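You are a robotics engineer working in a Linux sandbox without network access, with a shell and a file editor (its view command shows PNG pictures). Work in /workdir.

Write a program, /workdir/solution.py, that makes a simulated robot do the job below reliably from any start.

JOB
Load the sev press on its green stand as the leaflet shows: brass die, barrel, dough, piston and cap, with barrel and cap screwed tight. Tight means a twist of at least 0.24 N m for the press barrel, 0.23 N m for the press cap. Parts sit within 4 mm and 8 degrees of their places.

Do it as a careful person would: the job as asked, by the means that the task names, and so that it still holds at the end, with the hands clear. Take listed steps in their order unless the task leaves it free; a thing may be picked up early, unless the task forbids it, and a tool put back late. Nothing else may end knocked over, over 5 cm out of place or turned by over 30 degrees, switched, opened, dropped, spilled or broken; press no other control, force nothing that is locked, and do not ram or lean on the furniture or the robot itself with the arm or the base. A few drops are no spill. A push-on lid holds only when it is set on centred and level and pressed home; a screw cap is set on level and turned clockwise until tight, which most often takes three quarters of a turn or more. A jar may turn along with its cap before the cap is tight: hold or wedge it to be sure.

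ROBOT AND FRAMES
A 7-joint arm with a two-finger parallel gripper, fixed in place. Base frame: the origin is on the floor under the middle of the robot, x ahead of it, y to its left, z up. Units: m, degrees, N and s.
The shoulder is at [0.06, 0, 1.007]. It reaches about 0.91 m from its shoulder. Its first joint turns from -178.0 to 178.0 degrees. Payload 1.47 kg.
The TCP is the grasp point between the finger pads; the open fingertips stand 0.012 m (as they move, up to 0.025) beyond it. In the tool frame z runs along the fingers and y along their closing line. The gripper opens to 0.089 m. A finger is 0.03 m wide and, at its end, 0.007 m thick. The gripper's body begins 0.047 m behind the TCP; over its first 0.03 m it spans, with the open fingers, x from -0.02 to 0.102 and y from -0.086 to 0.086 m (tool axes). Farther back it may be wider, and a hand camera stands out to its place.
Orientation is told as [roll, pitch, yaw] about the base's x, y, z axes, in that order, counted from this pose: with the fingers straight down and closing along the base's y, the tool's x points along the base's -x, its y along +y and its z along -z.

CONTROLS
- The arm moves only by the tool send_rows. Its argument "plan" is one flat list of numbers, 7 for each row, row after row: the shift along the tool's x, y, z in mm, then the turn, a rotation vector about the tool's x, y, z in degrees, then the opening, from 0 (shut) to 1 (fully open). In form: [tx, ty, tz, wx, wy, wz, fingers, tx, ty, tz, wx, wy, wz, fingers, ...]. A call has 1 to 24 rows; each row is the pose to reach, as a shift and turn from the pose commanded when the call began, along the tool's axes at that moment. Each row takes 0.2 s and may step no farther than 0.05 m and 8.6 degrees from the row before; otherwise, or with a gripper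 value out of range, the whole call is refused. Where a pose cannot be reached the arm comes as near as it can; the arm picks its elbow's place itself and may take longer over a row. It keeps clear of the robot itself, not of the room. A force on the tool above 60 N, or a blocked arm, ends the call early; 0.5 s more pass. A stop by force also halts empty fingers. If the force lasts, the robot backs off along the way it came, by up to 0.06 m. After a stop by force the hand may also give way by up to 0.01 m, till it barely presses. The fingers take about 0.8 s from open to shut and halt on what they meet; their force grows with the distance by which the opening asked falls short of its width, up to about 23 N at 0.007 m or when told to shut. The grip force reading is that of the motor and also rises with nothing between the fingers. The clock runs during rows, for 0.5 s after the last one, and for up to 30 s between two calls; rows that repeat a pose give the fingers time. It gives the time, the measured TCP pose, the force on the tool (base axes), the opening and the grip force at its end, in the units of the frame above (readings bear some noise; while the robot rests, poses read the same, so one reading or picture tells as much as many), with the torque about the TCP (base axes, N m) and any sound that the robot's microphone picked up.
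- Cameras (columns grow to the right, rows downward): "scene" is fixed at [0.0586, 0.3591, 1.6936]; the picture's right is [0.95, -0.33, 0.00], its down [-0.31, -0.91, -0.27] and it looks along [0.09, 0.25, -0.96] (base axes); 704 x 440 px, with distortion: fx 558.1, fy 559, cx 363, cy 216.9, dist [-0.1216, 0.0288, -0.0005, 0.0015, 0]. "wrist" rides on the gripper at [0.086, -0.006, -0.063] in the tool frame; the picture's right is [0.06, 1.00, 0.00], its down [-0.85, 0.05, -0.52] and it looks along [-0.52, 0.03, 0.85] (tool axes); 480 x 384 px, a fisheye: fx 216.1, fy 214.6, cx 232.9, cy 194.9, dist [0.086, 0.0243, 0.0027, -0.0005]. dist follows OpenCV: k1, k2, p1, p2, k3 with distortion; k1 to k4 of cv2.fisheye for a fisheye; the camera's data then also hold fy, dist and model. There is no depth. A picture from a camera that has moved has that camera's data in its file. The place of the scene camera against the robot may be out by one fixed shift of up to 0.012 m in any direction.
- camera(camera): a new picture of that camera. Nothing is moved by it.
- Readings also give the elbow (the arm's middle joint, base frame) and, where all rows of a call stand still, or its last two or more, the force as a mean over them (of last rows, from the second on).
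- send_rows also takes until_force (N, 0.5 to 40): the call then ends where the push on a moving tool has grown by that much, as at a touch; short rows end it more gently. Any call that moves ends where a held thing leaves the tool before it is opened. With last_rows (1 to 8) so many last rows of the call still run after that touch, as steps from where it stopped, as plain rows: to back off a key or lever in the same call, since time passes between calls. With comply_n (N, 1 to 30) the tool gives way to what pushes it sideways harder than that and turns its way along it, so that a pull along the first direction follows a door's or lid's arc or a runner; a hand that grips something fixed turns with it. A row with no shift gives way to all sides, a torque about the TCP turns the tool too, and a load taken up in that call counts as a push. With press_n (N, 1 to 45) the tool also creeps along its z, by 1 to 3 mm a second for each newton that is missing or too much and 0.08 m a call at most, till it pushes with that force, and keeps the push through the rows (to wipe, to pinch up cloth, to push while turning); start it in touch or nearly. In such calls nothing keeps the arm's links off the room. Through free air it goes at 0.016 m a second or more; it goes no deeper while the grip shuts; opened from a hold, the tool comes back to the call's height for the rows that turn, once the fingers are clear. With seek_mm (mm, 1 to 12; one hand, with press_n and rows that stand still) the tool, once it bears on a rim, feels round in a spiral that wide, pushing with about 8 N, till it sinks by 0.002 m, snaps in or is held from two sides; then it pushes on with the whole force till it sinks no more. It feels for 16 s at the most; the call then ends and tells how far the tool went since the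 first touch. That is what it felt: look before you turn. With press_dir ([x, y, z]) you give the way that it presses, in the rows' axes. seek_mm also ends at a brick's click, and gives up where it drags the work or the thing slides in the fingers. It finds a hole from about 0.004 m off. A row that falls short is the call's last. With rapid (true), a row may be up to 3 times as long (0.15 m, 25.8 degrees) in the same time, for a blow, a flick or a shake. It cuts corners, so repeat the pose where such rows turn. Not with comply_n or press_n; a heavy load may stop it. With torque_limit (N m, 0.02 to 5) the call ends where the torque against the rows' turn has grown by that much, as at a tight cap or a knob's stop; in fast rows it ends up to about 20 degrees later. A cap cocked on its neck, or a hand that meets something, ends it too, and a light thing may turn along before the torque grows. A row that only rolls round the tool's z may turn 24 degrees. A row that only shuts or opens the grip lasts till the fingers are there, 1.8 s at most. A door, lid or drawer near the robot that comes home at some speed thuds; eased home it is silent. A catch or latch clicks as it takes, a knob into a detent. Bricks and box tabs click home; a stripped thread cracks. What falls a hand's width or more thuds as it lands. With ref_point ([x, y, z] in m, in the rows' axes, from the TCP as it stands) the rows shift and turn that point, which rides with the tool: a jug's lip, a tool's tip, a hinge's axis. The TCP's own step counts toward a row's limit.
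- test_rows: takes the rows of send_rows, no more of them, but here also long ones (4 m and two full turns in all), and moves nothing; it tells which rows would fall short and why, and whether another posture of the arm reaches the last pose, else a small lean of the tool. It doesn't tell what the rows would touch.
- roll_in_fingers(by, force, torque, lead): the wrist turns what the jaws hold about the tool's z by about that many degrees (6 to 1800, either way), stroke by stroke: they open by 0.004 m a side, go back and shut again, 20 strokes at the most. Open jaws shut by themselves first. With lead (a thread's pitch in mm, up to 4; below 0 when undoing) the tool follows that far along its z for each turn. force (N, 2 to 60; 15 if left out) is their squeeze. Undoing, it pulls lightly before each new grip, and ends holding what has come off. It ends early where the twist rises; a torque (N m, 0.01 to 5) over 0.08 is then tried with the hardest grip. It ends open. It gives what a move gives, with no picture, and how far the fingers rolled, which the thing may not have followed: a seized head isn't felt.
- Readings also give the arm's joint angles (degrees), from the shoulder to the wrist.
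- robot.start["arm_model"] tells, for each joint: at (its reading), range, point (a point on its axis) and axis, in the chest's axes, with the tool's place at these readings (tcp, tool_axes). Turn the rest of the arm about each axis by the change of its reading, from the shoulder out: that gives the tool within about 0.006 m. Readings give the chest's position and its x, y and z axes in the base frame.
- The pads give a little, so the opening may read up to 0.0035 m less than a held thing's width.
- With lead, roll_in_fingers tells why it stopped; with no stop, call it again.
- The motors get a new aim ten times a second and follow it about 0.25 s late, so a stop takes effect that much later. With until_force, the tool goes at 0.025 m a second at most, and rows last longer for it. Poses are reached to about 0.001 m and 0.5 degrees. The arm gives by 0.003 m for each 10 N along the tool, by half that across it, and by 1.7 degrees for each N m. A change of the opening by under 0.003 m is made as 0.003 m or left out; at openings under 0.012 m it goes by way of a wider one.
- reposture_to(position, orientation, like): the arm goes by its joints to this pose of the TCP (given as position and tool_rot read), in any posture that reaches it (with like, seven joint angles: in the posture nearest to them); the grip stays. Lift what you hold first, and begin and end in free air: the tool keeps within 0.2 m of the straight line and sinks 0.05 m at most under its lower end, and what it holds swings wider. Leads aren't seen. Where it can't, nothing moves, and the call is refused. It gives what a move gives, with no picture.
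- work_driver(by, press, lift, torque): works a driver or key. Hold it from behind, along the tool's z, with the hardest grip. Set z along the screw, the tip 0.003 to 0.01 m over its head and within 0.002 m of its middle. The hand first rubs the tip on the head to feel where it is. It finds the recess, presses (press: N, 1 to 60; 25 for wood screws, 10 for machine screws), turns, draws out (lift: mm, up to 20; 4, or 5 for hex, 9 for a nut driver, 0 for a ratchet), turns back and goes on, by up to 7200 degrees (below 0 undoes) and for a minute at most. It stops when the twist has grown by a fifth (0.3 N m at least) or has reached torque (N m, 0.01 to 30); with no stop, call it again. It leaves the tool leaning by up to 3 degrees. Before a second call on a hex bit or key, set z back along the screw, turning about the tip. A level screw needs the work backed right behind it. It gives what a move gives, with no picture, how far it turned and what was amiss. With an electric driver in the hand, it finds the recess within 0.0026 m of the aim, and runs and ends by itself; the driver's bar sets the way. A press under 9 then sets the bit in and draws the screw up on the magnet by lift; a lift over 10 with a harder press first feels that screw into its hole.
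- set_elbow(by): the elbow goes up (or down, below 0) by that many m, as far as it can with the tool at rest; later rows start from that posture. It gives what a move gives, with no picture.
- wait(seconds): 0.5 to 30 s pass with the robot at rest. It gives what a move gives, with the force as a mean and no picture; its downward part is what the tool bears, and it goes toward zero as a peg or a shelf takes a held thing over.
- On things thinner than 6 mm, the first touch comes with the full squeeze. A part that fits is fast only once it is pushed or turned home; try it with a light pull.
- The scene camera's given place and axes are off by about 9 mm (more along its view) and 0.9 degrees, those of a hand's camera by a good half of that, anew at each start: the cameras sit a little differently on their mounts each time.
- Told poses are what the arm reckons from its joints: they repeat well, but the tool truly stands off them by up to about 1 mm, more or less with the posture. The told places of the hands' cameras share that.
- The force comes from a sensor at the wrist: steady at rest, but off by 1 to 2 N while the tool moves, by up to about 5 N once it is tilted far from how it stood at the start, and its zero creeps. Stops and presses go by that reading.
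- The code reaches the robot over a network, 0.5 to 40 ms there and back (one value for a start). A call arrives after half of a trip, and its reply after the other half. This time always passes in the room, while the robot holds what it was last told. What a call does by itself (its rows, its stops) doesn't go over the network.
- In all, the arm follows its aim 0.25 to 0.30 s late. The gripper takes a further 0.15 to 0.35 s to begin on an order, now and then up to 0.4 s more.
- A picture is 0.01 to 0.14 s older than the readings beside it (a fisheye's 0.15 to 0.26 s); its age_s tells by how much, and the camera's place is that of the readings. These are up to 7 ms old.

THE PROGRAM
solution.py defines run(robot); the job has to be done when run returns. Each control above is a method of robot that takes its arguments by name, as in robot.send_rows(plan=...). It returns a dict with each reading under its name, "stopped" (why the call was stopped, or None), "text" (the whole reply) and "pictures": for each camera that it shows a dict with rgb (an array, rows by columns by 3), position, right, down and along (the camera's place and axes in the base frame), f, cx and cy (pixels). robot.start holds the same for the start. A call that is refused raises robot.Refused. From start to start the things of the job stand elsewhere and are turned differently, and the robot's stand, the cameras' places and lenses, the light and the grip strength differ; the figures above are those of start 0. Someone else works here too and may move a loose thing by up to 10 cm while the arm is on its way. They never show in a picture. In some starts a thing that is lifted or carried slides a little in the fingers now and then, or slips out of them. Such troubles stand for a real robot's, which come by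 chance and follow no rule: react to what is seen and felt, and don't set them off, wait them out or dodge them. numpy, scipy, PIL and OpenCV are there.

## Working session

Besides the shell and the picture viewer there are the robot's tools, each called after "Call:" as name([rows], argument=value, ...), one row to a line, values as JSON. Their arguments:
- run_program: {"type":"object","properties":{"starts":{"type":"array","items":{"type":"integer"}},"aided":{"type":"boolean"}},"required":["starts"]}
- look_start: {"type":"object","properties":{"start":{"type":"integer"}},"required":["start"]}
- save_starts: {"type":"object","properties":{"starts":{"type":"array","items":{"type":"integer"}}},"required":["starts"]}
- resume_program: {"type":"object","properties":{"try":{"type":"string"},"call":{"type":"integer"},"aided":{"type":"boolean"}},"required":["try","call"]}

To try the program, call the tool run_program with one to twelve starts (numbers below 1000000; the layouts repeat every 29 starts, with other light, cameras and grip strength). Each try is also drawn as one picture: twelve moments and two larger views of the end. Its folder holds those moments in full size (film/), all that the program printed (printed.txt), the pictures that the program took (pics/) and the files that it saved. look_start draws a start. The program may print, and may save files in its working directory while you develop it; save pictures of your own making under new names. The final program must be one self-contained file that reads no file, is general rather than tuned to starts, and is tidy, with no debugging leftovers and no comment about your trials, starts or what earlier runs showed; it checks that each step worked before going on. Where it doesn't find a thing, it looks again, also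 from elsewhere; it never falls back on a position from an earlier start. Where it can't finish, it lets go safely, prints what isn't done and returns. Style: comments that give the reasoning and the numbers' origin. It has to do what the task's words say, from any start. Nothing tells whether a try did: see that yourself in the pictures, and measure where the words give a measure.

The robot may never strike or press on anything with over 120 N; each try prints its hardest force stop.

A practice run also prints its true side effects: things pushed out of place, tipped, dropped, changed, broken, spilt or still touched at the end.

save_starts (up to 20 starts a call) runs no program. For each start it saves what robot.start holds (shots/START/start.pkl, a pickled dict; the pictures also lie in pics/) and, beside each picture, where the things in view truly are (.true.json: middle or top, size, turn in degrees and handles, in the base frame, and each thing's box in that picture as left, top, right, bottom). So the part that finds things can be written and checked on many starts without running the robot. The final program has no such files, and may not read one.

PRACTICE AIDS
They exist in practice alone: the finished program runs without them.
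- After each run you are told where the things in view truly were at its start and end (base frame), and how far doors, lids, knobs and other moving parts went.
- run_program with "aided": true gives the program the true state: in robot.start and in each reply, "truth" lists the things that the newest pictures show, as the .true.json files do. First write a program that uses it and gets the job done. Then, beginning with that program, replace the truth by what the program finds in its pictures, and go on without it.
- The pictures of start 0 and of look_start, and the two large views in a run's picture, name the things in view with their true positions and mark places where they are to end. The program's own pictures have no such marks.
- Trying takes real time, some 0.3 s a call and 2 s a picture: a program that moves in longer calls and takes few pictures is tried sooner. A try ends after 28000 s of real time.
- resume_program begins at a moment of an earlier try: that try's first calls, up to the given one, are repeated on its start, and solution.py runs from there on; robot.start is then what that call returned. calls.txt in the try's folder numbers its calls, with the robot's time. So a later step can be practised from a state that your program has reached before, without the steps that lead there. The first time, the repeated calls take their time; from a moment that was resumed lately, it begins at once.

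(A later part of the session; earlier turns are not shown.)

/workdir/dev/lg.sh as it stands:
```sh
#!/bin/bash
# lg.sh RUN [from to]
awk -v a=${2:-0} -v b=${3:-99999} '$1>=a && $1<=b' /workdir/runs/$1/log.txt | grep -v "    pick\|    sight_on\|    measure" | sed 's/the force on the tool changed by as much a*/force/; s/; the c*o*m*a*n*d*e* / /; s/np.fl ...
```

```bash
cd /workdir && wc -l src/*.py && dev/lg.sh 023_start5 | wc -l && dev/lg.sh 023_start5 | tail -120 | cut -c1-220
```

```text
    9 src/00_head.py
   79 src/10_geometry.py
   44 src/15_hand.py
   94 src/20_view.py
  181 src/30_shape.py
   59 src/40_stand.py
  194 src/50_search.py
   46 src/60_chain.py
  143 src/65_arm.py
   46 src/68_grips.py
  189 src/70_pilot.py
  515 src/80_job.py
 1599 total
105
 37 48 stop row 9: force [0.5403, 0.0292, 0.8528] F [0.2, 0.2, 0.3] Tz 0.0 w 0.0 22.1 
 38 50 stop row 3: force [0.5403, 0.0291, 0.8528] F [0.1, 0.1, 0.4] Tz -0.01 w 0.0 22.6 
 42 56 probe (82.8, 74.9) 
 42 56 take_stock steel die [0.482 0.264 0.761] 2; die [0.569 0.236 0.761] 1; barrel [ 0.709 -0.004 0.767] 91; dough [0.385 0.186 0.777] 1; piston [0.
 42 56 measure_stand (True, array([0.5737, 0.0314, 0.7406]), 1.064, 0.515) (19s)
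 49 78 locate die [0.569 0.237 0.761] tilt 0 err [-1.8 -0.1 -1.4]/0 sup 0.92 v11 
 49 78 choose_grip cost 0.39 slant 0 lean 0 cam 0.00 open 0.067 
 59 97 pick w 0.0543 27.8 v13 sup 0.79 d [-0.5 0. 0.7] 0.2 
 62 101 has_slid False die [0.573 0.032 0.855] tilt 0 err [-1.2 -0.2 -0.7]/0 w 0.0543 27.8 v14 sup 0.86 d [-0.1 -0. 0.4] 0.0 
 66 108 set_in {'foot': 83.951, 'sunk': 0, 'along': 0, 'across': 0}
 75 122 stop row 11: force [0.5736, 0.032, 0.8442] F [0.0, 0.3, 0.5] Tz -0.01 w 0.0 22.7 
 76 123 stop row 3: force [0.5741, 0.0311, 0.8442] F [0.0, 0.1, 0.4] Tz -0.01 w 0.0 22.9 
 78 127 probe (73.8, 67.5) 
 78 127 PRINT die: done
 85 135 locate barrel [ 0.71 -0.004 0.768] tilt 90 err [-1.2 0.9 -1. ]/90 sup 0.89 v16 
 85 135 choose_grip cost 2.91 slant 80 lean 22 cam 0.98 open 0.061 
 94 152 pick w 0.0549 27.8 v18 sup 0.63 d [-0.1 -0.4 -0.7] 0.3 
 98 160 has_slid False barrel [0.573 0.032 0.905] tilt 0 err [-0.8 0. 0.2]/0 w 0.0549 27.6 v19 sup 0.65 d [-0.3 -0.2 -0.3] 0.5 
100 164 stop row 11: force [0.5697, 0.019, 0.8834] F [-0.1, 0.1, 0.9] Tz 0.08 w 0.0549 27.5 
101 166 stop row 3: force [0.5697, 0.019, 0.8834] F [0.6, -0.2, 0.8] Tz 0.06 w 0.0549 27.7 
104 172 set_in {'foot': 82.219, 'sunk': 0, 'along': 0, 'across': 0}
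111 182 sight_on_press barrel [0.573 0.031 0.88 ] tilt 0 err [-1.7 0.4 -0.9]/0 foot 81.3 v21 
117 190 stop row 5: force [0.5484, 0.0304, 0.9577] F [0.3, 0.0, 0.4] Tz -0.01 w 0.0 21.7 
118 191 stop row 3: force [0.5484, 0.0305, 0.9577] F [0.2, 0.2, 0.8] Tz -0.01 w 0.0 21.6 
120 195 probe (180.5, 170.5) 
147 270 stop row 22: the torque grew by the amount asked [0.5738, 0.0313, 0.9261] F [-0.4, 0.0, 0.5] Tz 0.04 w 0.0555 26.7 
151 274 tighten {'twists': [0.04, 0.04, 0.02, 0.52], 'zero': -0.0}
151 274 tighten 0.52 
152 277 screw {'total': 704.199, 'stalls': 0, 'zero': -0.0}
152 277 screw True 
160 289 stop row 15: force [0.5484, 0.0295, 0.9515] F [0.0, 0.0, 0.4] Tz 0.01 w 0.0 22.1 
161 290 stop row 3: force [0.5483, 0.0295, 0.9515] F [-0.2, -0.2, 0.7] Tz 0.01 w 0.0 22.0 
164 295 probe (174.6, 170.5) 
164 295 PRINT barrel: done
171 303 locate dough [0.385 0.186 0.776] tilt 0 err [-0.6 -0.6 -1.2]/0 sup 0.78 v23 
171 303 choose_grip cost 0.00 slant 0 lean 0 cam 0.00 open 0.058 
178 317 squeeze_gently ((0.0451), (0.0392621738687394), 0.0387, 4.6) 
180 320 pick w 0.0384 5.2 v25 sup 0.77 d [-0.7 0.1 0.8] 0.0 
183 324 has_slid False dough [0.574 0.032 0.985] tilt 0 err [-2. 0. -0.8]/1 w 0.0384 5.2 v26 sup 0.72 d [ 0.1 -0.5 1.2] 0.3 
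202 356 set_in {'foot': 125.623, 'sunk': 0, 'along': 0, 'across': 0}
209 369 stop row 10: force [0.5745, 0.0315, 0.9149] F [0.2, -0.2, 1.0] Tz 0.0 w 0.0 23.1 
210 370 stop row 3: force [0.5736, 0.0312, 0.9147] F [0.4, -0.1, 0.3] Tz -0.01 w 0.0 22.7 
212 376 probe (140.1, 133.5) 
212 376 PRINT dough: done
219 384 locate piston [0.376 0.056 0.758] tilt 0 err [-2. -0.3 -0.1]/0 sup 0.76 v28 
219 384 choose_grip cost 0.39 slant 10 lean 10 cam -0.17 open 0.029 
229 405 pick w 0.0171 27.7 v30 sup 0.68 d [-0.6 0.3 0. ] 0.0 
232 409 has_slid False piston [0.573 0.031 0.967] tilt 0 err [-0.5 0.4 0.2]/1 w 0.0171 27.6 v31 sup 0.85 d [-0.1 0.2 0.6] 1.2 
236 420 set_in {'foot': 160.928, 'sunk': 0, 'along': 0, 'across': 0}
243 432 stop row 11: force [0.5744, 0.0312, 0.948] F [0.1, -0.2, 0.7] Tz -0.01 w 0.0 21.3 
244 433 stop row 5: force [0.5736, 0.0312, 0.9474] F [0.2, -0.3, 1.0] Tz -0.02 w 0.0 22.1 
248 439 probe (170.8, 164.8) 
248 439 PRINT piston: done
255 448 locate cap [0.491 0.028 0.764] tilt 102 err [-1.3 0. -0.1]/102 sup 0.70 v33 
255 448 choose_grip cost 2.06 slant 110 lean 8 cam -0.94 open 0.023 
265 466 pick w 0.0105 27.8 v35 sup 0.62 d [-1.7 -0.4 0.5] 0.2 
269 474 has_slid True cap [0.573 0.032 0.987] tilt 22 err [ 1.4 2.2 -14.7]/16 w 0.0105 28.3 v36 sup 0.55 d [14.9 0.1 14.2] 21.4 multi 
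272 476 has_slid False cap [0.573 0.032 1.002] tilt 0 err [ -2.6 -0.9 -15.1]/37 w 0.0105 27.7 v37 sup 0.33 d [10.4 0.2 13.3] 10.0 multi 
276 485 stop row 18: force [0.5682, 0.0251, 0.9873] F [0.8, -0.3, -0.1] Tz 0.11 w 0.0105 27.7 
277 486 stop row 4: force [0.5682, 0.0253, 0.987] F [0.8, -0.1, -0.5] Tz 0.09 w 0.0105 28.2 
279 491 stop [0.5258, -0.018, 0.9869] F [1.0, -0.1, 0.3] Tz 0.1 w 0.0297 0.1 {'heard': 'thud'} 
281 494 set_in {'foot': 166.859, 'sunk': 0, 'along': 0, 'across': 0}
288 506 sight_on_press None v39 
304 520 take_stock steel die [0.482 0.264 0.76 ] 1; cap [0.901 0.347 0.759] 108 spots 49 (6s)
310 536 locate cap [0.903 0.349 0.761] tilt 107 err [-1.5 0.7 -0.5]/106 sup 0.66 v46 (6s)
310 536 choose_grip cost inf slant 60 lean 47 cam -0.87 open 0.023 
310 536 PRINT cap: no clear way was found
317 544 locate cap [0.904 0.348 0.759] tilt 106 err [-0.5 -0.3 -2.3]/106 sup 0.63 v48 
317 544 choose_grip cost inf slant 60 lean 46 cam -0.87 open 0.023 
317 544 PRINT cap: no clear way was found
324 552 locate cap [0.904 0.349 0.759] tilt 107 err [-1. 0.5 -2.4]/106 sup 0.66 v50 
324 552 choose_grip cost inf slant 60 lean 47 cam -0.87 open 0.023 
324 552 PRINT cap: no clear way was found
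331 563 locate cap [0.904 0.348 0.759] tilt 107 err [-0.9 0.5 -2.1]/106 sup 0.66 v52 
331 563 choose_grip cost inf slant 60 lean 47 cam -0.87 open 0.023 
331 563 PRINT cap: no clear way was found
338 575 locate cap [0.905 0.349 0.758] tilt 107 err [-0.4 1.2 -2.7]/106 sup 0.63 v54 
338 575 choose_grip cost inf slant 60 lean 47 cam -0.87 open 0.023 
338 575 PRINT cap: no clear way was found
345 586 locate cap [0.905 0.349 0.759] tilt 107 err [-0.5 0.8 -2.4]/106 sup 0.63 v56 
345 586 choose_grip cost inf slant 60 lean 47 cam -0.87 open 0.023 
345 586 PRINT cap: no clear way was found
352 598 locate cap [0.904 0.349 0.759] tilt 107 err [-1. 0.8 -2.1]/106 sup 0.64 v58 
352 598 choose_grip cost inf slant 60 lean 47 cam -0.87 open 0.023 
352 598 PRINT cap: no clear way was found
359 609 locate cap [0.904 0.349 0.758] tilt 107 err [-0.6 1. -2.7]/106 sup 0.63 v60 
359 609 choose_grip cost inf slant 60 lean 47 cam -0.87 open 0.023 
359 609 PRINT cap: no clear way was found
366 620 locate cap [0.904 0.349 0.758] tilt 107 err [-0.8 0.7 -3.1]/106 sup 0.64 v62 
366 620 choose_grip cost inf slant 60 lean 47 cam -0.87 open 0.023 
366 620 PRINT cap: no clear way was found
373 632 locate cap [0.904 0.349 0.758] tilt 107 err [-0.7 0.8 -2.7]/106 sup 0.65 v64 
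373 632 choose_grip cost inf slant 60 lean 47 cam -0.87 open 0.023 
373 632 PRINT cap: no clear way was found
380 643 locate cap [0.904 0.349 0.758] tilt 107 err [-0.8 0.7 -2.5]/106 sup 0.66 v66 
380 643 choose_grip cost inf slant 60 lean 47 cam -0.87 open 0.023 
380 643 PRINT cap: no clear way was found
387 655 locate cap [0.903 0.348 0.76 ] tilt 107 err [-1.5 0.4 -1.5]/106 sup 0.64 v68 
387 655 choose_grip cost inf slant 60 lean 47 cam -0.87 open 0.023 
387 655 PRINT cap: no clear way was found
394 666 locate cap [0.904 0.349 0.759] tilt 107 err [-1.2 0.6 -1.5]/106 sup 0.67 v70 
394 666 choose_grip cost inf slant 60 lean 47 cam -0.87 open 0.023 
394 666 PRINT cap: no clear way was found
394 666 PRINT Stopped at the cap: it could not be put in. Not done: cap.
398 672 cpu 46 pics 72
```

```bash
cd /workdir && cat src/80_job.py
```

```text
# ---------------------------------------------------------------- the job

ORDER = ("die", "barrel", "dough", "piston", "cap")
SCREWED = ("barrel", "cap")

# Heights over the table in the drawing's mm: the mouth that a part has to enter, where its
# foot comes to rest, and for the screwed parts where it is once tight. Their threads catch
# 7 to 8 mm up, which takes about two and a half turns.
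BARREL_TOP = 173.5
MOUTH = {"die": RING_TOP, "barrel": RING_TOP, "dough": BARREL_TOP, "piston": BARREL_TOP, "cap": BARREL_TOP}
SEAT = {"die": 69.5, "barrel": 81.5, "dough": 73.5, "piston": 140, "cap": 169.5}
HOME = {"barrel": 73.7, "cap": 162.5}
PITCH = 0.003
HOVER = 0.025  # a part is looked at this far above the mouth before it is lowered
TIGHT = 0.4    # N m: the 0.24 asked for, with a wide margin for the sensor's error


class Job:
    def __init__(self, robot):
        self.arm, self.room = Arm(robot), Room()
        self.pilot = Pilot(self.arm, self.room)
        self.stand = None
        self.todo = list(ORDER)
        self.taken = None       # the held part as it lay before it was lifted
        self.first_sight = None  # how far off and how clearly the camera saw it then

    def drawn_height(self, p):
        return 1000 * (p[2] - self.room.table) / self.stand.scale

    def on_axis(self, kind, height):
        return Part(kind, self.stand.point(height), np.eye(3), self.stand.scale)

    # ---- looking

    def find_stand(self):
        """Spot the stand with the scene camera, then make sure of it with the hand's."""
        arm = self.arm
        arm.grip(OPEN)
        for aside in (0, 50, -100):
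            if aside:  # the arm may be hiding it
                out = np.clip(bearing(arm.p) + aside, -120, 120)
                self.pilot.look_from(SHOULDER + 0.35 * heading(out) + 0.1 * UP, attitude(out))
            scene = View(arm.robot.camera(camera="scene")["pictures"]["scene"])
            grid, score = stand_likeness(scene, SHOULDER, 0.8, 0.004)
            if any(self.measure_stand(grid[cell]) for cell in peaks(score, 25, 0.005, 3)):
                return
        raise Setback("the stand was not found")

    def measure_stand(self, guess):
        pilot, room = self.pilot, self.room
        over = pilot.overview(guess)
        grids, scores = zip(*(stand_likeness(view, guess, 0.3, 0.004) for view in over))
        agreed = np.median([ndimage.maximum_filter(score, 3) for score in scores], 0)
        if agreed.max() < 0.03:
            return False
        rough = Part("stand", grids[0].reshape(-1, 3)[agreed.argmax()], np.eye(3), 1)
        room.press, room.leaflet = [rough], find_leaflet(over[1:4], rough)
        around = [pilot.look_from(rough.point(160), attitude(bearing(rough.p) + side))
                  for side in (140, 50, -50, -140)]
        self.stand, mount = calibrate(around + over[1:4], rough.p)
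        if support(self.stand, around) < 0.55:
            return False
        room.table, room.press = self.stand.p[2], [self.stand]
        room.leaflet = find_leaflet(over[1:4], self.stand)
        # Pictures from above cannot tell a high stand from a low camera; a touch can.
        felt = self.probe(RING_TOP + 5, RING_TOP - 7, 31)
        rise = 0 * UP if felt is None else self.stand.point(felt) - self.stand.point(RING_TOP)
        mount[:3] += around[0].axes @ rise
        self.stand, self.arm.mount = self.stand.moved(rise), mount
        for view in over + around:
            view.remount(mount)
        room.table, room.press = self.stand.p[2], [self.stand]
        self.take_stock(over + around, self.stand.p)
        return True

    def take_stock(self, views, centre):
        self.room.loose.update(find_parts(self.todo + ["steel die"], views, centre, self.room))
        self.room.spots = find_free_spots(views, self.room) or self.room.spots

    def locate(self, kind):
        """The pose of a loose part from close by; the table is searched anew if it is gone."""
        room = self.room
        out = rot(UP, bearing(self.stand.p))
        for ahead, left in ((0, 0), (0, 0), (0, 0.25), (0, -0.2), (-0.15, 0), (0.1, 0)):
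            if kind in room.loose:
                views, others = self.pilot.close_views(room.loose[kind]), room.others(kind)
                part, share = best_of([refine(guess, views, others, (8, 5, 3, 2, 1.5))
                                       for guess in tipped(room.loose[kind])], views, others)
                if share > 0.5:
                    room.loose[kind] = square_up(part, views, others)
                    return views
            before = room.loose.pop(kind, None)
            centre = self.stand.p + out @ [ahead, left, 0]
            self.take_stock(self.pilot.overview(centre), centre)
            if kind == "barrel" and before and kind in room.loose and room.loose[kind].axis @ before.axis < 0:
                room.loose[kind] = room.loose[kind].upturned()  # keep what is known of its ends
        raise Setback("it was not found")

    def sight_held(self, least_share=0):
        """The part in the fingers as the camera sees it, and the support for that.

        If its outline is borne out less than `least_share`, larger slides are tried.
        """
        arm, held = self.arm, self.pilot.held
        views, others = [arm.look()], self.room.press
        if held.kind == "dough":
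            views[0].flatten(arm.width / girth(held))
        pads = (tip_reach(arm.width) - 0.012) * UP

        def slid(x):  # between flat pads it can only slide along them, pivot and spin
            return held.moved(x[:3], turned(x[3] * Y) @ turned(x[4] * held.axis), pads)

        def attempt(start):
            x = start + fit(lambda x: slid(start + x).carried(arm.p, arm.R),
                            [0.002, 0.0005, 0.002, 0.03, 0.1], views, others, (8, 5, 3, 2, 1.5))
            return slid(x), support(slid(x).carried(arm.p, arm.R), views, others)

        best = attempt(np.zeros(5))
        if best[1] < least_share:
            down = unit(-arm.R[2] * [1, 0, 1])
            starts = itertools.product((0, 0.004, 0.008, 0.012), (0, -0.15, 0.15, -0.35, 0.35))
            other = max((attempt(np.r_[drop * down, pivot, 0]) for drop, pivot in starts),
                        key=lambda pair: pair[1] - angle(pair[0].axis, held.axis) / 200)
            if other[1] > best[1] + 0.08:
                return other
        return best

    def has_slid(self):
        """Look whether the held part has moved in the fingers, and if so note where it is."""
        held, (bias, share) = self.pilot.held, self.first_sight
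        seen, share = self.sight_held(share - 0.1)
        seen = seen.moved(-bias)
        # One picture is good to about 1.5 mm and 4 degrees.
        slid = share > 0.4 and (np.linalg.norm(seen.p - held.p) > 0.0015 or angle(seen.axis, held.axis) > 4)
        if slid:
            self.pilot.held = seen
        return slid

    # ---- taking and putting

    def settings(self, held):
        """Tool poses that have a held part upright just over its mouth, their costs and exits."""
        level = turned(swing(self.arm.R @ held.axis, UP)) @ self.arm.R
        R = turned(np.radians(np.arange(0, 360, 10))[:, None] * UP) @ level
        P = self.stand.point(MOUTH[held.kind]) + HOVER * UP - R @ held.p
        # A barrel may sink to the die. The other parts end with the fingertips on the mouth.
        lowest = P - (HOVER + (0.008 if held.kind in SCREWED else -0.01)) * UP
        cost = self.pilot.cost(lowest, R, P - lowest, girth(held), held.kind)
        exits = np.zeros_like(P)
        if held.kind in SCREWED:
            exits = -0.06 * (R[:, :, 2] if held.kind == "barrel" else unit(R[:, :, 2] * [1, 1, 0]))
            cost = np.maximum(cost, self.pilot.cost(lowest + exits, R, 0, girth(held) + 0.02, held.kind))
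        return P, R, cost, exits

    def choose_grip(self, part):
        """Grips on a part, costed for taking it and for setting it in, and the opening to use."""
        pilot, room = self.pilot, self.room
        P, R, cost, holds = grips(part, 92 if part.middle[2] > room.table + 0.1 else 52)
        if part.kind == "die" and "steel die" in room.loose:  # close across the rest, not along it
            cost += np.abs(R[:, :, 1] @ unit(room.loose["steel die"].p - part.p))
        shut = P[:, None] + pilot.hand(girth(part) + 0.004) @ R.transpose(0, 2, 1)
        fits = part.distance(shut).min(1) > 0.001
        P, R, cost, holds = P[fits], R[fits], cost[fits], np.array(holds)[fits]
        openings = girth(part) + np.array([0.013, 0.007])
        costs = [pilot.cost(P, R, -0.075 * R[:, :, 2], opening, part.kind) for opening in openings]
        narrow = int((cost + costs[1]).min() + 0.5 < (cost + costs[0]).min())
        cost += costs[narrow]
        # A hold from which the part cannot be set in is still good for laying it down afresh.
        then, best = np.full(len(P), np.nan), np.inf
        for index in np.argsort(cost):
            if cost[index] >= best:
                break
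            if np.isnan(then[index]):
                setting = self.settings(part.in_tool(P[index], R[index]))[2].min()
                then[(holds == holds[index]).all(1)] = min(setting, 4)
            best = min(best, cost[index] + then[index])
        return P, R, cost + np.nan_to_num(then, nan=4), openings[narrow]

    def pick(self, kind):
        arm, pilot, room = self.arm, self.pilot, self.room
        views = self.locate(kind)
        planned, others = room.loose[kind], room.others(kind)
        P, R, cost, opening = self.choose_grip(planned)
        index = pilot.travel(P, R, cost, -0.075 * R[:, :, 2])
        last = [arm.look()]
        part = square_up(refine(planned, views + last, others), views + last, others)
        if support(refine(part, last, others, (3, 2, 1.5)), last, others) < 0.35:
            raise Setback("it has been moved")
        p, R = P[index] + part.middle - planned.middle, R[index]
        arm.grip(opening)
        short = arm.feel(p, 5, 0.004, R)
        if short > 0.006:
            arm.slide(p - 0.075 * R[:, 2], R)
            del room.loose[kind]
            raise Setback("something is in the fingers' way")
        if not arm.stopped:
            arm.slide(p, R)
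        if kind == "dough":
            self.squeeze_gently(girth(part))
        else:
            arm.grip(0)
        if arm.squeeze < 1.5 or not -0.01 < arm.width - girth(part) < 0.005 or arm.width < 0.004:
            arm.grip(opening + 0.01)
            arm.slide(p - 0.075 * R[:, 2], R)
            raise Setback("the fingers missed it")
        # Closing has centred the part and squared it with the pads.
        held = part.in_tool(arm.p, arm.R)
        held = held.moved(-held.middle[1] * Y, turned(swing(held.axis, unit(held.axis * [1, 0, 1]))))
        pilot.held, self.taken = held, part
        del room.loose[kind]
        # Just now its place is well known, so a small difference is the camera's own error.
        seen, share = self.sight_held()
        bias = seen.p - held.p
        self.first_sight = (bias, share) if np.linalg.norm(bias) < 0.004 and share > 0.45 else (0 * UP, 0.8)
        lift = 0.035 * UP
        if 0.03 < flat(part.skin() - self.stand.p).min() < 0.055:  # it lies under the stand's legs
            lift += 0.015 * heading(azimuth(part.middle - self.stand.p))
        arm.slide(arm.p + lift, step=0.005)
        pilot.check_hold()

    def squeeze_gently(self, width):
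        """Hold the dough with 2 to 5 N: it weighs 1.4 N and keeps a dent from 7 N on.

        It gives by 1 mm for each 0.5 to 0.8 N. The fingers overshoot on small steps, so
        each squeeze starts from well open.
        """
        self.arm.grip(0.87 * width)
        if self.arm.squeeze < 1.8:
            self.arm.grip(width + 0.008)
            self.arm.grip(0.85 * width)

    def hover(self):
        """Bring the held part upright over its mouth; gives that pose and the way out later."""
        for _ in range(3):
            P, R, cost, exits = self.settings(self.pilot.held)
            turn = np.linalg.norm(rotvec(R @ self.arm.R.T), axis=1)
            index = self.pilot.travel(P, R, cost + 0.05 * turn)
            if not self.has_slid():
                break
        return P[index], R[index], exits[index]

    def lower(self, p, R):
        """Lower the held part toward a pose until it touches; returns the way that is left."""
        if self.pilot.held.kind == "dough":
            return self.arm.creep(p, R)
        return self.arm.feel(p, 3, 0.001, R)

    def set_in(self, kind):
        """Lower the held part into or onto the press and let go of it."""
        arm, pilot = self.arm, self.pilot
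        # The die is let go on the ring, and a barrel's thread may catch right at its top.
        enough = MOUTH[kind] + {"die": 9, "barrel": 4, "cap": -1.5}.get(kind, -5)
        # The pads fix where a part is across them, so the search reaches farther along them.
        offsets = sorted(itertools.product(range(-4, 5), (0, 1, -1)), key=lambda o: np.hypot(o[0], 1.9 * o[1]))
        sunk = 0
        for along, across in [(0, 0)] + offsets[:21]:
            above, R, way_out = self.hover()
            above = above + 0.0015 * (along * np.cross(R[:, 1], UP) + across * R[:, 1])
            if kind in SCREWED:  # past where the thread catches
                depth = HOVER + 0.011
            else:  # open fingers would wedge in the mouth, so their lowest corner stops over it
                corner = above[2] + tip_reach(arm.width) * R[2, 2] - 0.0155 * abs(R[2, 0])
                depth = corner - self.stand.point(MOUTH[kind] + 1)[2]
            arm.slide(above - (HOVER - 0.008) * UP, R)
            self.lower(above - depth * UP, R)
            pilot.check_hold()
            foot = self.drawn_height(pilot.held.carried(arm.p, arm.R).p)
            missed = kind in SCREWED and foot < HOME[kind] + 2
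            sunk += missed
            if foot < enough and (not missed or sunk == 2):
                break
            arm.slide(above, R, step=0.005)
        else:
            raise Setback("it would not go in")
        arm.grip(girth(pilot.held) + (0.02 if kind in SCREWED else 0.012))
        pilot.held = None
        arm.slide(arm.p + way_out if kind in SCREWED else at_height(arm.p, above[2]), R, step=0.008)

    def put_down(self):
        """Lay the held part on a free spot, from where it can be taken in a better way."""
        arm, pilot, room = self.arm, self.pilot, self.room
        held = pilot.held
        tilt = RESTS[held.kind][0][0]
        spins = (0, 180) if held.kind == "cap" else range(0, 360, 10) if tilt else (0,)
        poses = []
        for spot, turn in itertools.product(room.spots[:25], range(0, 360, 20)):
            part = resting(held.kind, tilt, turn, spot, room.table, held.scale)
            R = min((rot(part.axis, spin) @ part.R @ held.R.T for spin in spins), key=lambda R: R[2, 2])
            if R[2, 2] < -0.55 and room.gap(part.skin()).min() > 0.015:
                # Mid-reach and crosswise, the hand can later lean toward either end.
                cost = 5 * abs(flat(spot - SHOULDER) - 0.55) + 0.5 * abs(part.axis @ heading(bearing(spot)))
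                poses.append((part.p - R @ held.p, R, cost, part))
        R = self.taken.R @ held.R.T  # as a last resort it goes back where it was
        poses.append((self.taken.p - R @ held.p, R, 6, self.taken))
        P, R, cost, parts = (np.array(column) for column in zip(*poses))
        index = pilot.travel(P, R, cost + pilot.cost(P, R, 0.06 * UP), 0.06 * UP)
        arm.slide(P[index] + 0.015 * UP, R[index])
        if self.lower(P[index] - 0.01 * UP, R[index]) < 0.002:
            raise Setback("the table was not felt")
        arm.grip(girth(held) + 0.013)
        pilot.held, room.loose[held.kind] = None, parts[index]
        arm.slide(arm.p + 0.06 * UP)

    # ---- checking and screwing

    def probe(self, highest, lowest, radius=0):
        """Feel down with shut fingers, on the press's axis or that far toward the robot.

        Gives the height of what they meet, or None; all sizes are in the drawing's mm.
        """
        arm, out = self.arm, bearing(self.stand.p)
        leans, sides = np.array(list(itertools.product((0, 5, 10), range(-120, 121, 30)))).T
        R = np.array([attitude(out + side, lean, out) for lean, side in zip(leans, sides)])
        over = self.stand.point(highest) + 0.03 * UP - heading(out) * radius * self.stand.scale / 1000
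        P = over - 0.008 * R[:, :, 2]  # leaning fingers fit the barrel best by their middle
        turn = np.linalg.norm(rotvec(R @ arm.R.T), axis=1)
        index = self.pilot.travel(P, R, self.pilot.cost(P, R) + leans / 4 + 0.1 * turn)
        arm.grip(0)
        arm.slide(P[index], R[index])
        below = (self.pilot.hand(0) @ R[index].T)[:, 2].min() * UP
        end = at_height(P[index], self.stand.point(lowest)[2]) - below
        if arm.feel(end + 0.012 * UP, 2, 0.003) < 0.002:
            arm.feel(end, 1.5, 0.0006)
        height = self.drawn_height(arm.p + below) if arm.stopped else None
        arm.slide(P[index], R[index])
        arm.grip(OPEN)
        return height

    def centre_die(self):
        """Nudge a die that hangs on the ring's edge inward, from three pairs of sides."""
        arm, out = self.arm, bearing(self.stand.p)
        width = girth(self.on_axis("die", 0)) + 0.002
        p = self.stand.point(RING_TOP) + (tip_reach(width) + 0.0012) * UP
        for side in (60, 0, -60):
            self.pilot.swivel(p + 0.02 * UP, attitude(out + side))
            arm.feel(p, 3, 0.003)
            arm.grip(width)
            arm.grip(OPEN)
        arm.slide(p + 0.02 * UP)

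    def lies_inside(self, kind):
        """Whether the die, the dough or the piston is felt at its height in the press."""
        top = SEAT[kind] + LENGTH[kind]
        for _ in range(3):
            height = self.probe(MOUTH[kind], top - 6)
            if height is None or height < top + 3.5:
                return height is not None
            if kind == "die":
                self.centre_die()
        raise Stuck("it sits too high in the press")

    def sight_on_press(self, kind):
        """The barrel or cap as it is seen standing on the press, or None."""
        room = self.room
        room.loose[kind] = self.on_axis(kind, SEAT[kind])
        views = self.pilot.close_views(room.loose[kind])
        guesses = [self.on_axis(kind, height).moved(0, rot(UP, spin)) for height in (SEAT[kind], HOME[kind])
                   for spin in range(0, 180 if kind == "cap" else 1, 15)]
        part, share = best_of([refine(guess, views, room.press, (6, 4, 3, 2, 1.5)) for guess in guesses],
                              views, room.press)
        if share < 0.45:
            del room.loose[kind]
            return None
        room.loose[kind] = part
        return part

    def strokes(self, part, back):
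        """Clockwise strokes round a part on the press: their poses, lengths and costs."""
        out, cap = bearing(self.stand.p), part.kind == "cap"
        hub = at_height(self.stand.p, part.point(HANDLE_HEIGHT if cap else 86)[2])
        turns = turned(-np.radians(TURN_STEP) * np.arange(28)[:, None] * UP)
        # At full stretch the hand only gets there leaning, and then sweeps part of a cone.
        choices = list(itertools.product((0, 12, 22, 32), (130, 90, 60, 40), (1, -1)))
        R = []
        for lean, ahead, side in choices:
            fingers = attitude(0, lean, out + ahead)[:, 2]
            bar = part.R[:, 0] * [1, 1, 0] if cap else heading(out + ahead)
            R.append(turns @ tool_axes(fingers, side * unit(np.cross(fingers, bar))))
        R = np.array(R)
        P = hub + R[..., 2] * (0.008 - tip_reach(girth(part)))
        flat_P, flat_R = P.reshape(-1, 3), R.reshape(-1, 3, 3)
        good = self.pilot.cost(flat_P, flat_R, 0, OPEN, part.kind).reshape(P.shape[:2]) < 1.6
        lengths = good.cumprod(1).sum(1) - 4  # the last four steps are kept for tightening
        cost = self.pilot.cost(P[:, 0], R[:, 0], -back * R[:, 0, :, 2], OPEN, part.kind)
        cost += np.array(choices)[:, 0] / 2 - lengths
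        return P, R, lengths, np.where(lengths > 2, cost, np.inf)

    def twist(self):
        """The torque on the hand about the press's axis; a thread's resistance is above zero."""
        return self.arm.torque[2] + np.cross(self.arm.p - self.stand.p, self.arm.force)[2]

    def tighten(self, zero):
        """Turn on in small steps up to the full twist, let go, and give the twist reached."""
        arm, twists = self.arm, []
        for _ in range(25):
            twists.append(self.twist())
            if twists[-1] - zero > TIGHT or (len(twists) > 5 and twists[-1] - zero < 0.1):
                break
            turn = rot(UP, -2)
            arm.follow(*arm.line(self.stand.p + turn @ (arm.p - self.stand.p), turn @ arm.R, 1, rests=1))
        arm.grip(OPEN)
        return max(twists) - self.twist()

    def screw(self, part):
        """Screw a part down stroke by stroke; tells whether it came tight."""
        arm, pilot = self.arm, self.pilot
        P, R, lengths, cost = self.strokes(part, 0.035)
        index = pilot.travel(P[:, 0], R[:, 0], cost, -0.035 * R[:, 0, :, 2])
        if arm.feel(P[index, 0], 4, 0.004, R[index, 0]) > 0.004:
            raise Setback("the fingers did not get round it")
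        arm.slide(P[index, 0], R[index, 0])
        total, stalls = 0, 0
        while total < 1300 and stalls < 4:  # a thread that has caught is home well before that
            zero = self.twist()
            arm.grip(0)
            if arm.width < 0.006:
                raise Setback("the fingers missed it")
            start, count = arm.R, lengths[index]
            lead = np.arange(count)[:, None] * UP * PITCH * TURN_STEP / 360
            arm.follow(arm.p + P[index, :count] - P[index, 0] - lead,
                       R[index, :count] @ R[index, 0].T @ start, torque_limit=0.15)
            done = (20 - azimuth(arm.R @ start[0])) % 360 - 20
            total += done
            if arm.stopped:
                # Smooth pads may slip on the barrel short of the full twist. The cap's
                # handle cannot, and the twist given to the cap passes through the barrel.
                if self.tighten(zero) > (TIGHT - 0.05 if part.kind == "cap" else 0.2):
                    break
                stalls += 1
            arm.grip(OPEN)
            part = part.moved(-UP * PITCH * done / 360, rot(UP, azimuth(arm.R @ start[0])))
            self.room.loose[part.kind] = part
            P, R, lengths, cost = self.strokes(part, 0)
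            index = cost.argmin()
            pilot.swivel(P[index, 0], R[index, 0])
        arm.slide(arm.p - 0.035 * arm.R[:, 2])
        if stalls == 4:
            raise Stuck("it binds, but does not take the full twist")
        return total < 1300

    def barrel_foot(self):
        """The height of the barrel in the ring, by a touch on its rim."""
        top = self.probe(BARREL_TOP + 10, BARREL_TOP - 3, 24)
        if top is None:
            raise Setback("its rim was not felt")
        return top - BARREL_TOP + HOME["barrel"]

    def screwed_on(self, kind):
        """Screw on the barrel or cap if it stands on the press; whether it ended tight and home."""
        part = self.sight_on_press(kind)
        if part is None or angle(part.axis, UP) > 6:
            return False
        if kind == "barrel":
            # Its ends look alike, but only one takes the stand's thread; the other sinks in.
            foot = self.barrel_foot()
            part = self.on_axis(kind, foot)
            if foot < HOME[kind] + 2 or not self.screw(part):
                self.room.loose[kind] = part.upturned()
                return False
            part = self.on_axis(kind, self.barrel_foot())
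        elif self.screw(part):
            part = self.sight_on_press(kind)
        else:
            return False
        if part is None or self.drawn_height(part.p) > HOME[kind] + 3:
            raise Stuck("it went tight before it was home")
        del self.room.loose[kind]
        self.room.press.append(part)
        return True

    # ---- the sequence

    def free_hand(self):
        """Put down whatever is held and open the fingers."""
        if self.pilot.held:
            self.put_down()
        self.arm.grip(OPEN)

    def load(self, kind):
        """Get one part into its place, starting over after each setback."""
        finish = self.screwed_on if kind in SCREWED else self.lies_inside
        delivered = False  # whether it may be in the press; even one that slipped may be
        for _ in range(14):
            try:
                self.free_hand()
                if delivered and finish(kind):
                    return
                delivered = False
                self.pick(kind)
                delivered = True
                self.set_in(kind)
            except Setback as why:
                print(f"{kind}: {why}")
                delivered &= self.pilot.held is None
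        raise Stuck("it could not be put in")

    def withdraw(self):
        out = bearing(self.arm.p)
        self.pilot.look_from(at_height(SHOULDER + 0.42 * heading(out), self.room.table + 0.36), attitude(out))


def run(robot):
    job = Job(robot)
    try:
        job.find_stand()
        while job.todo:
            job.load(job.todo[0])
            print(f"{job.todo.pop(0)}: done")
    except (Stuck, Setback, robot.Refused) as why:
        print(f"Stopped at the {job.todo[0]}: {why}. Not done: {', '.join(job.todo)}.")
    for step in (job.free_hand, job.withdraw):
        with contextlib.suppress(Setback, robot.Refused):
            step()
```

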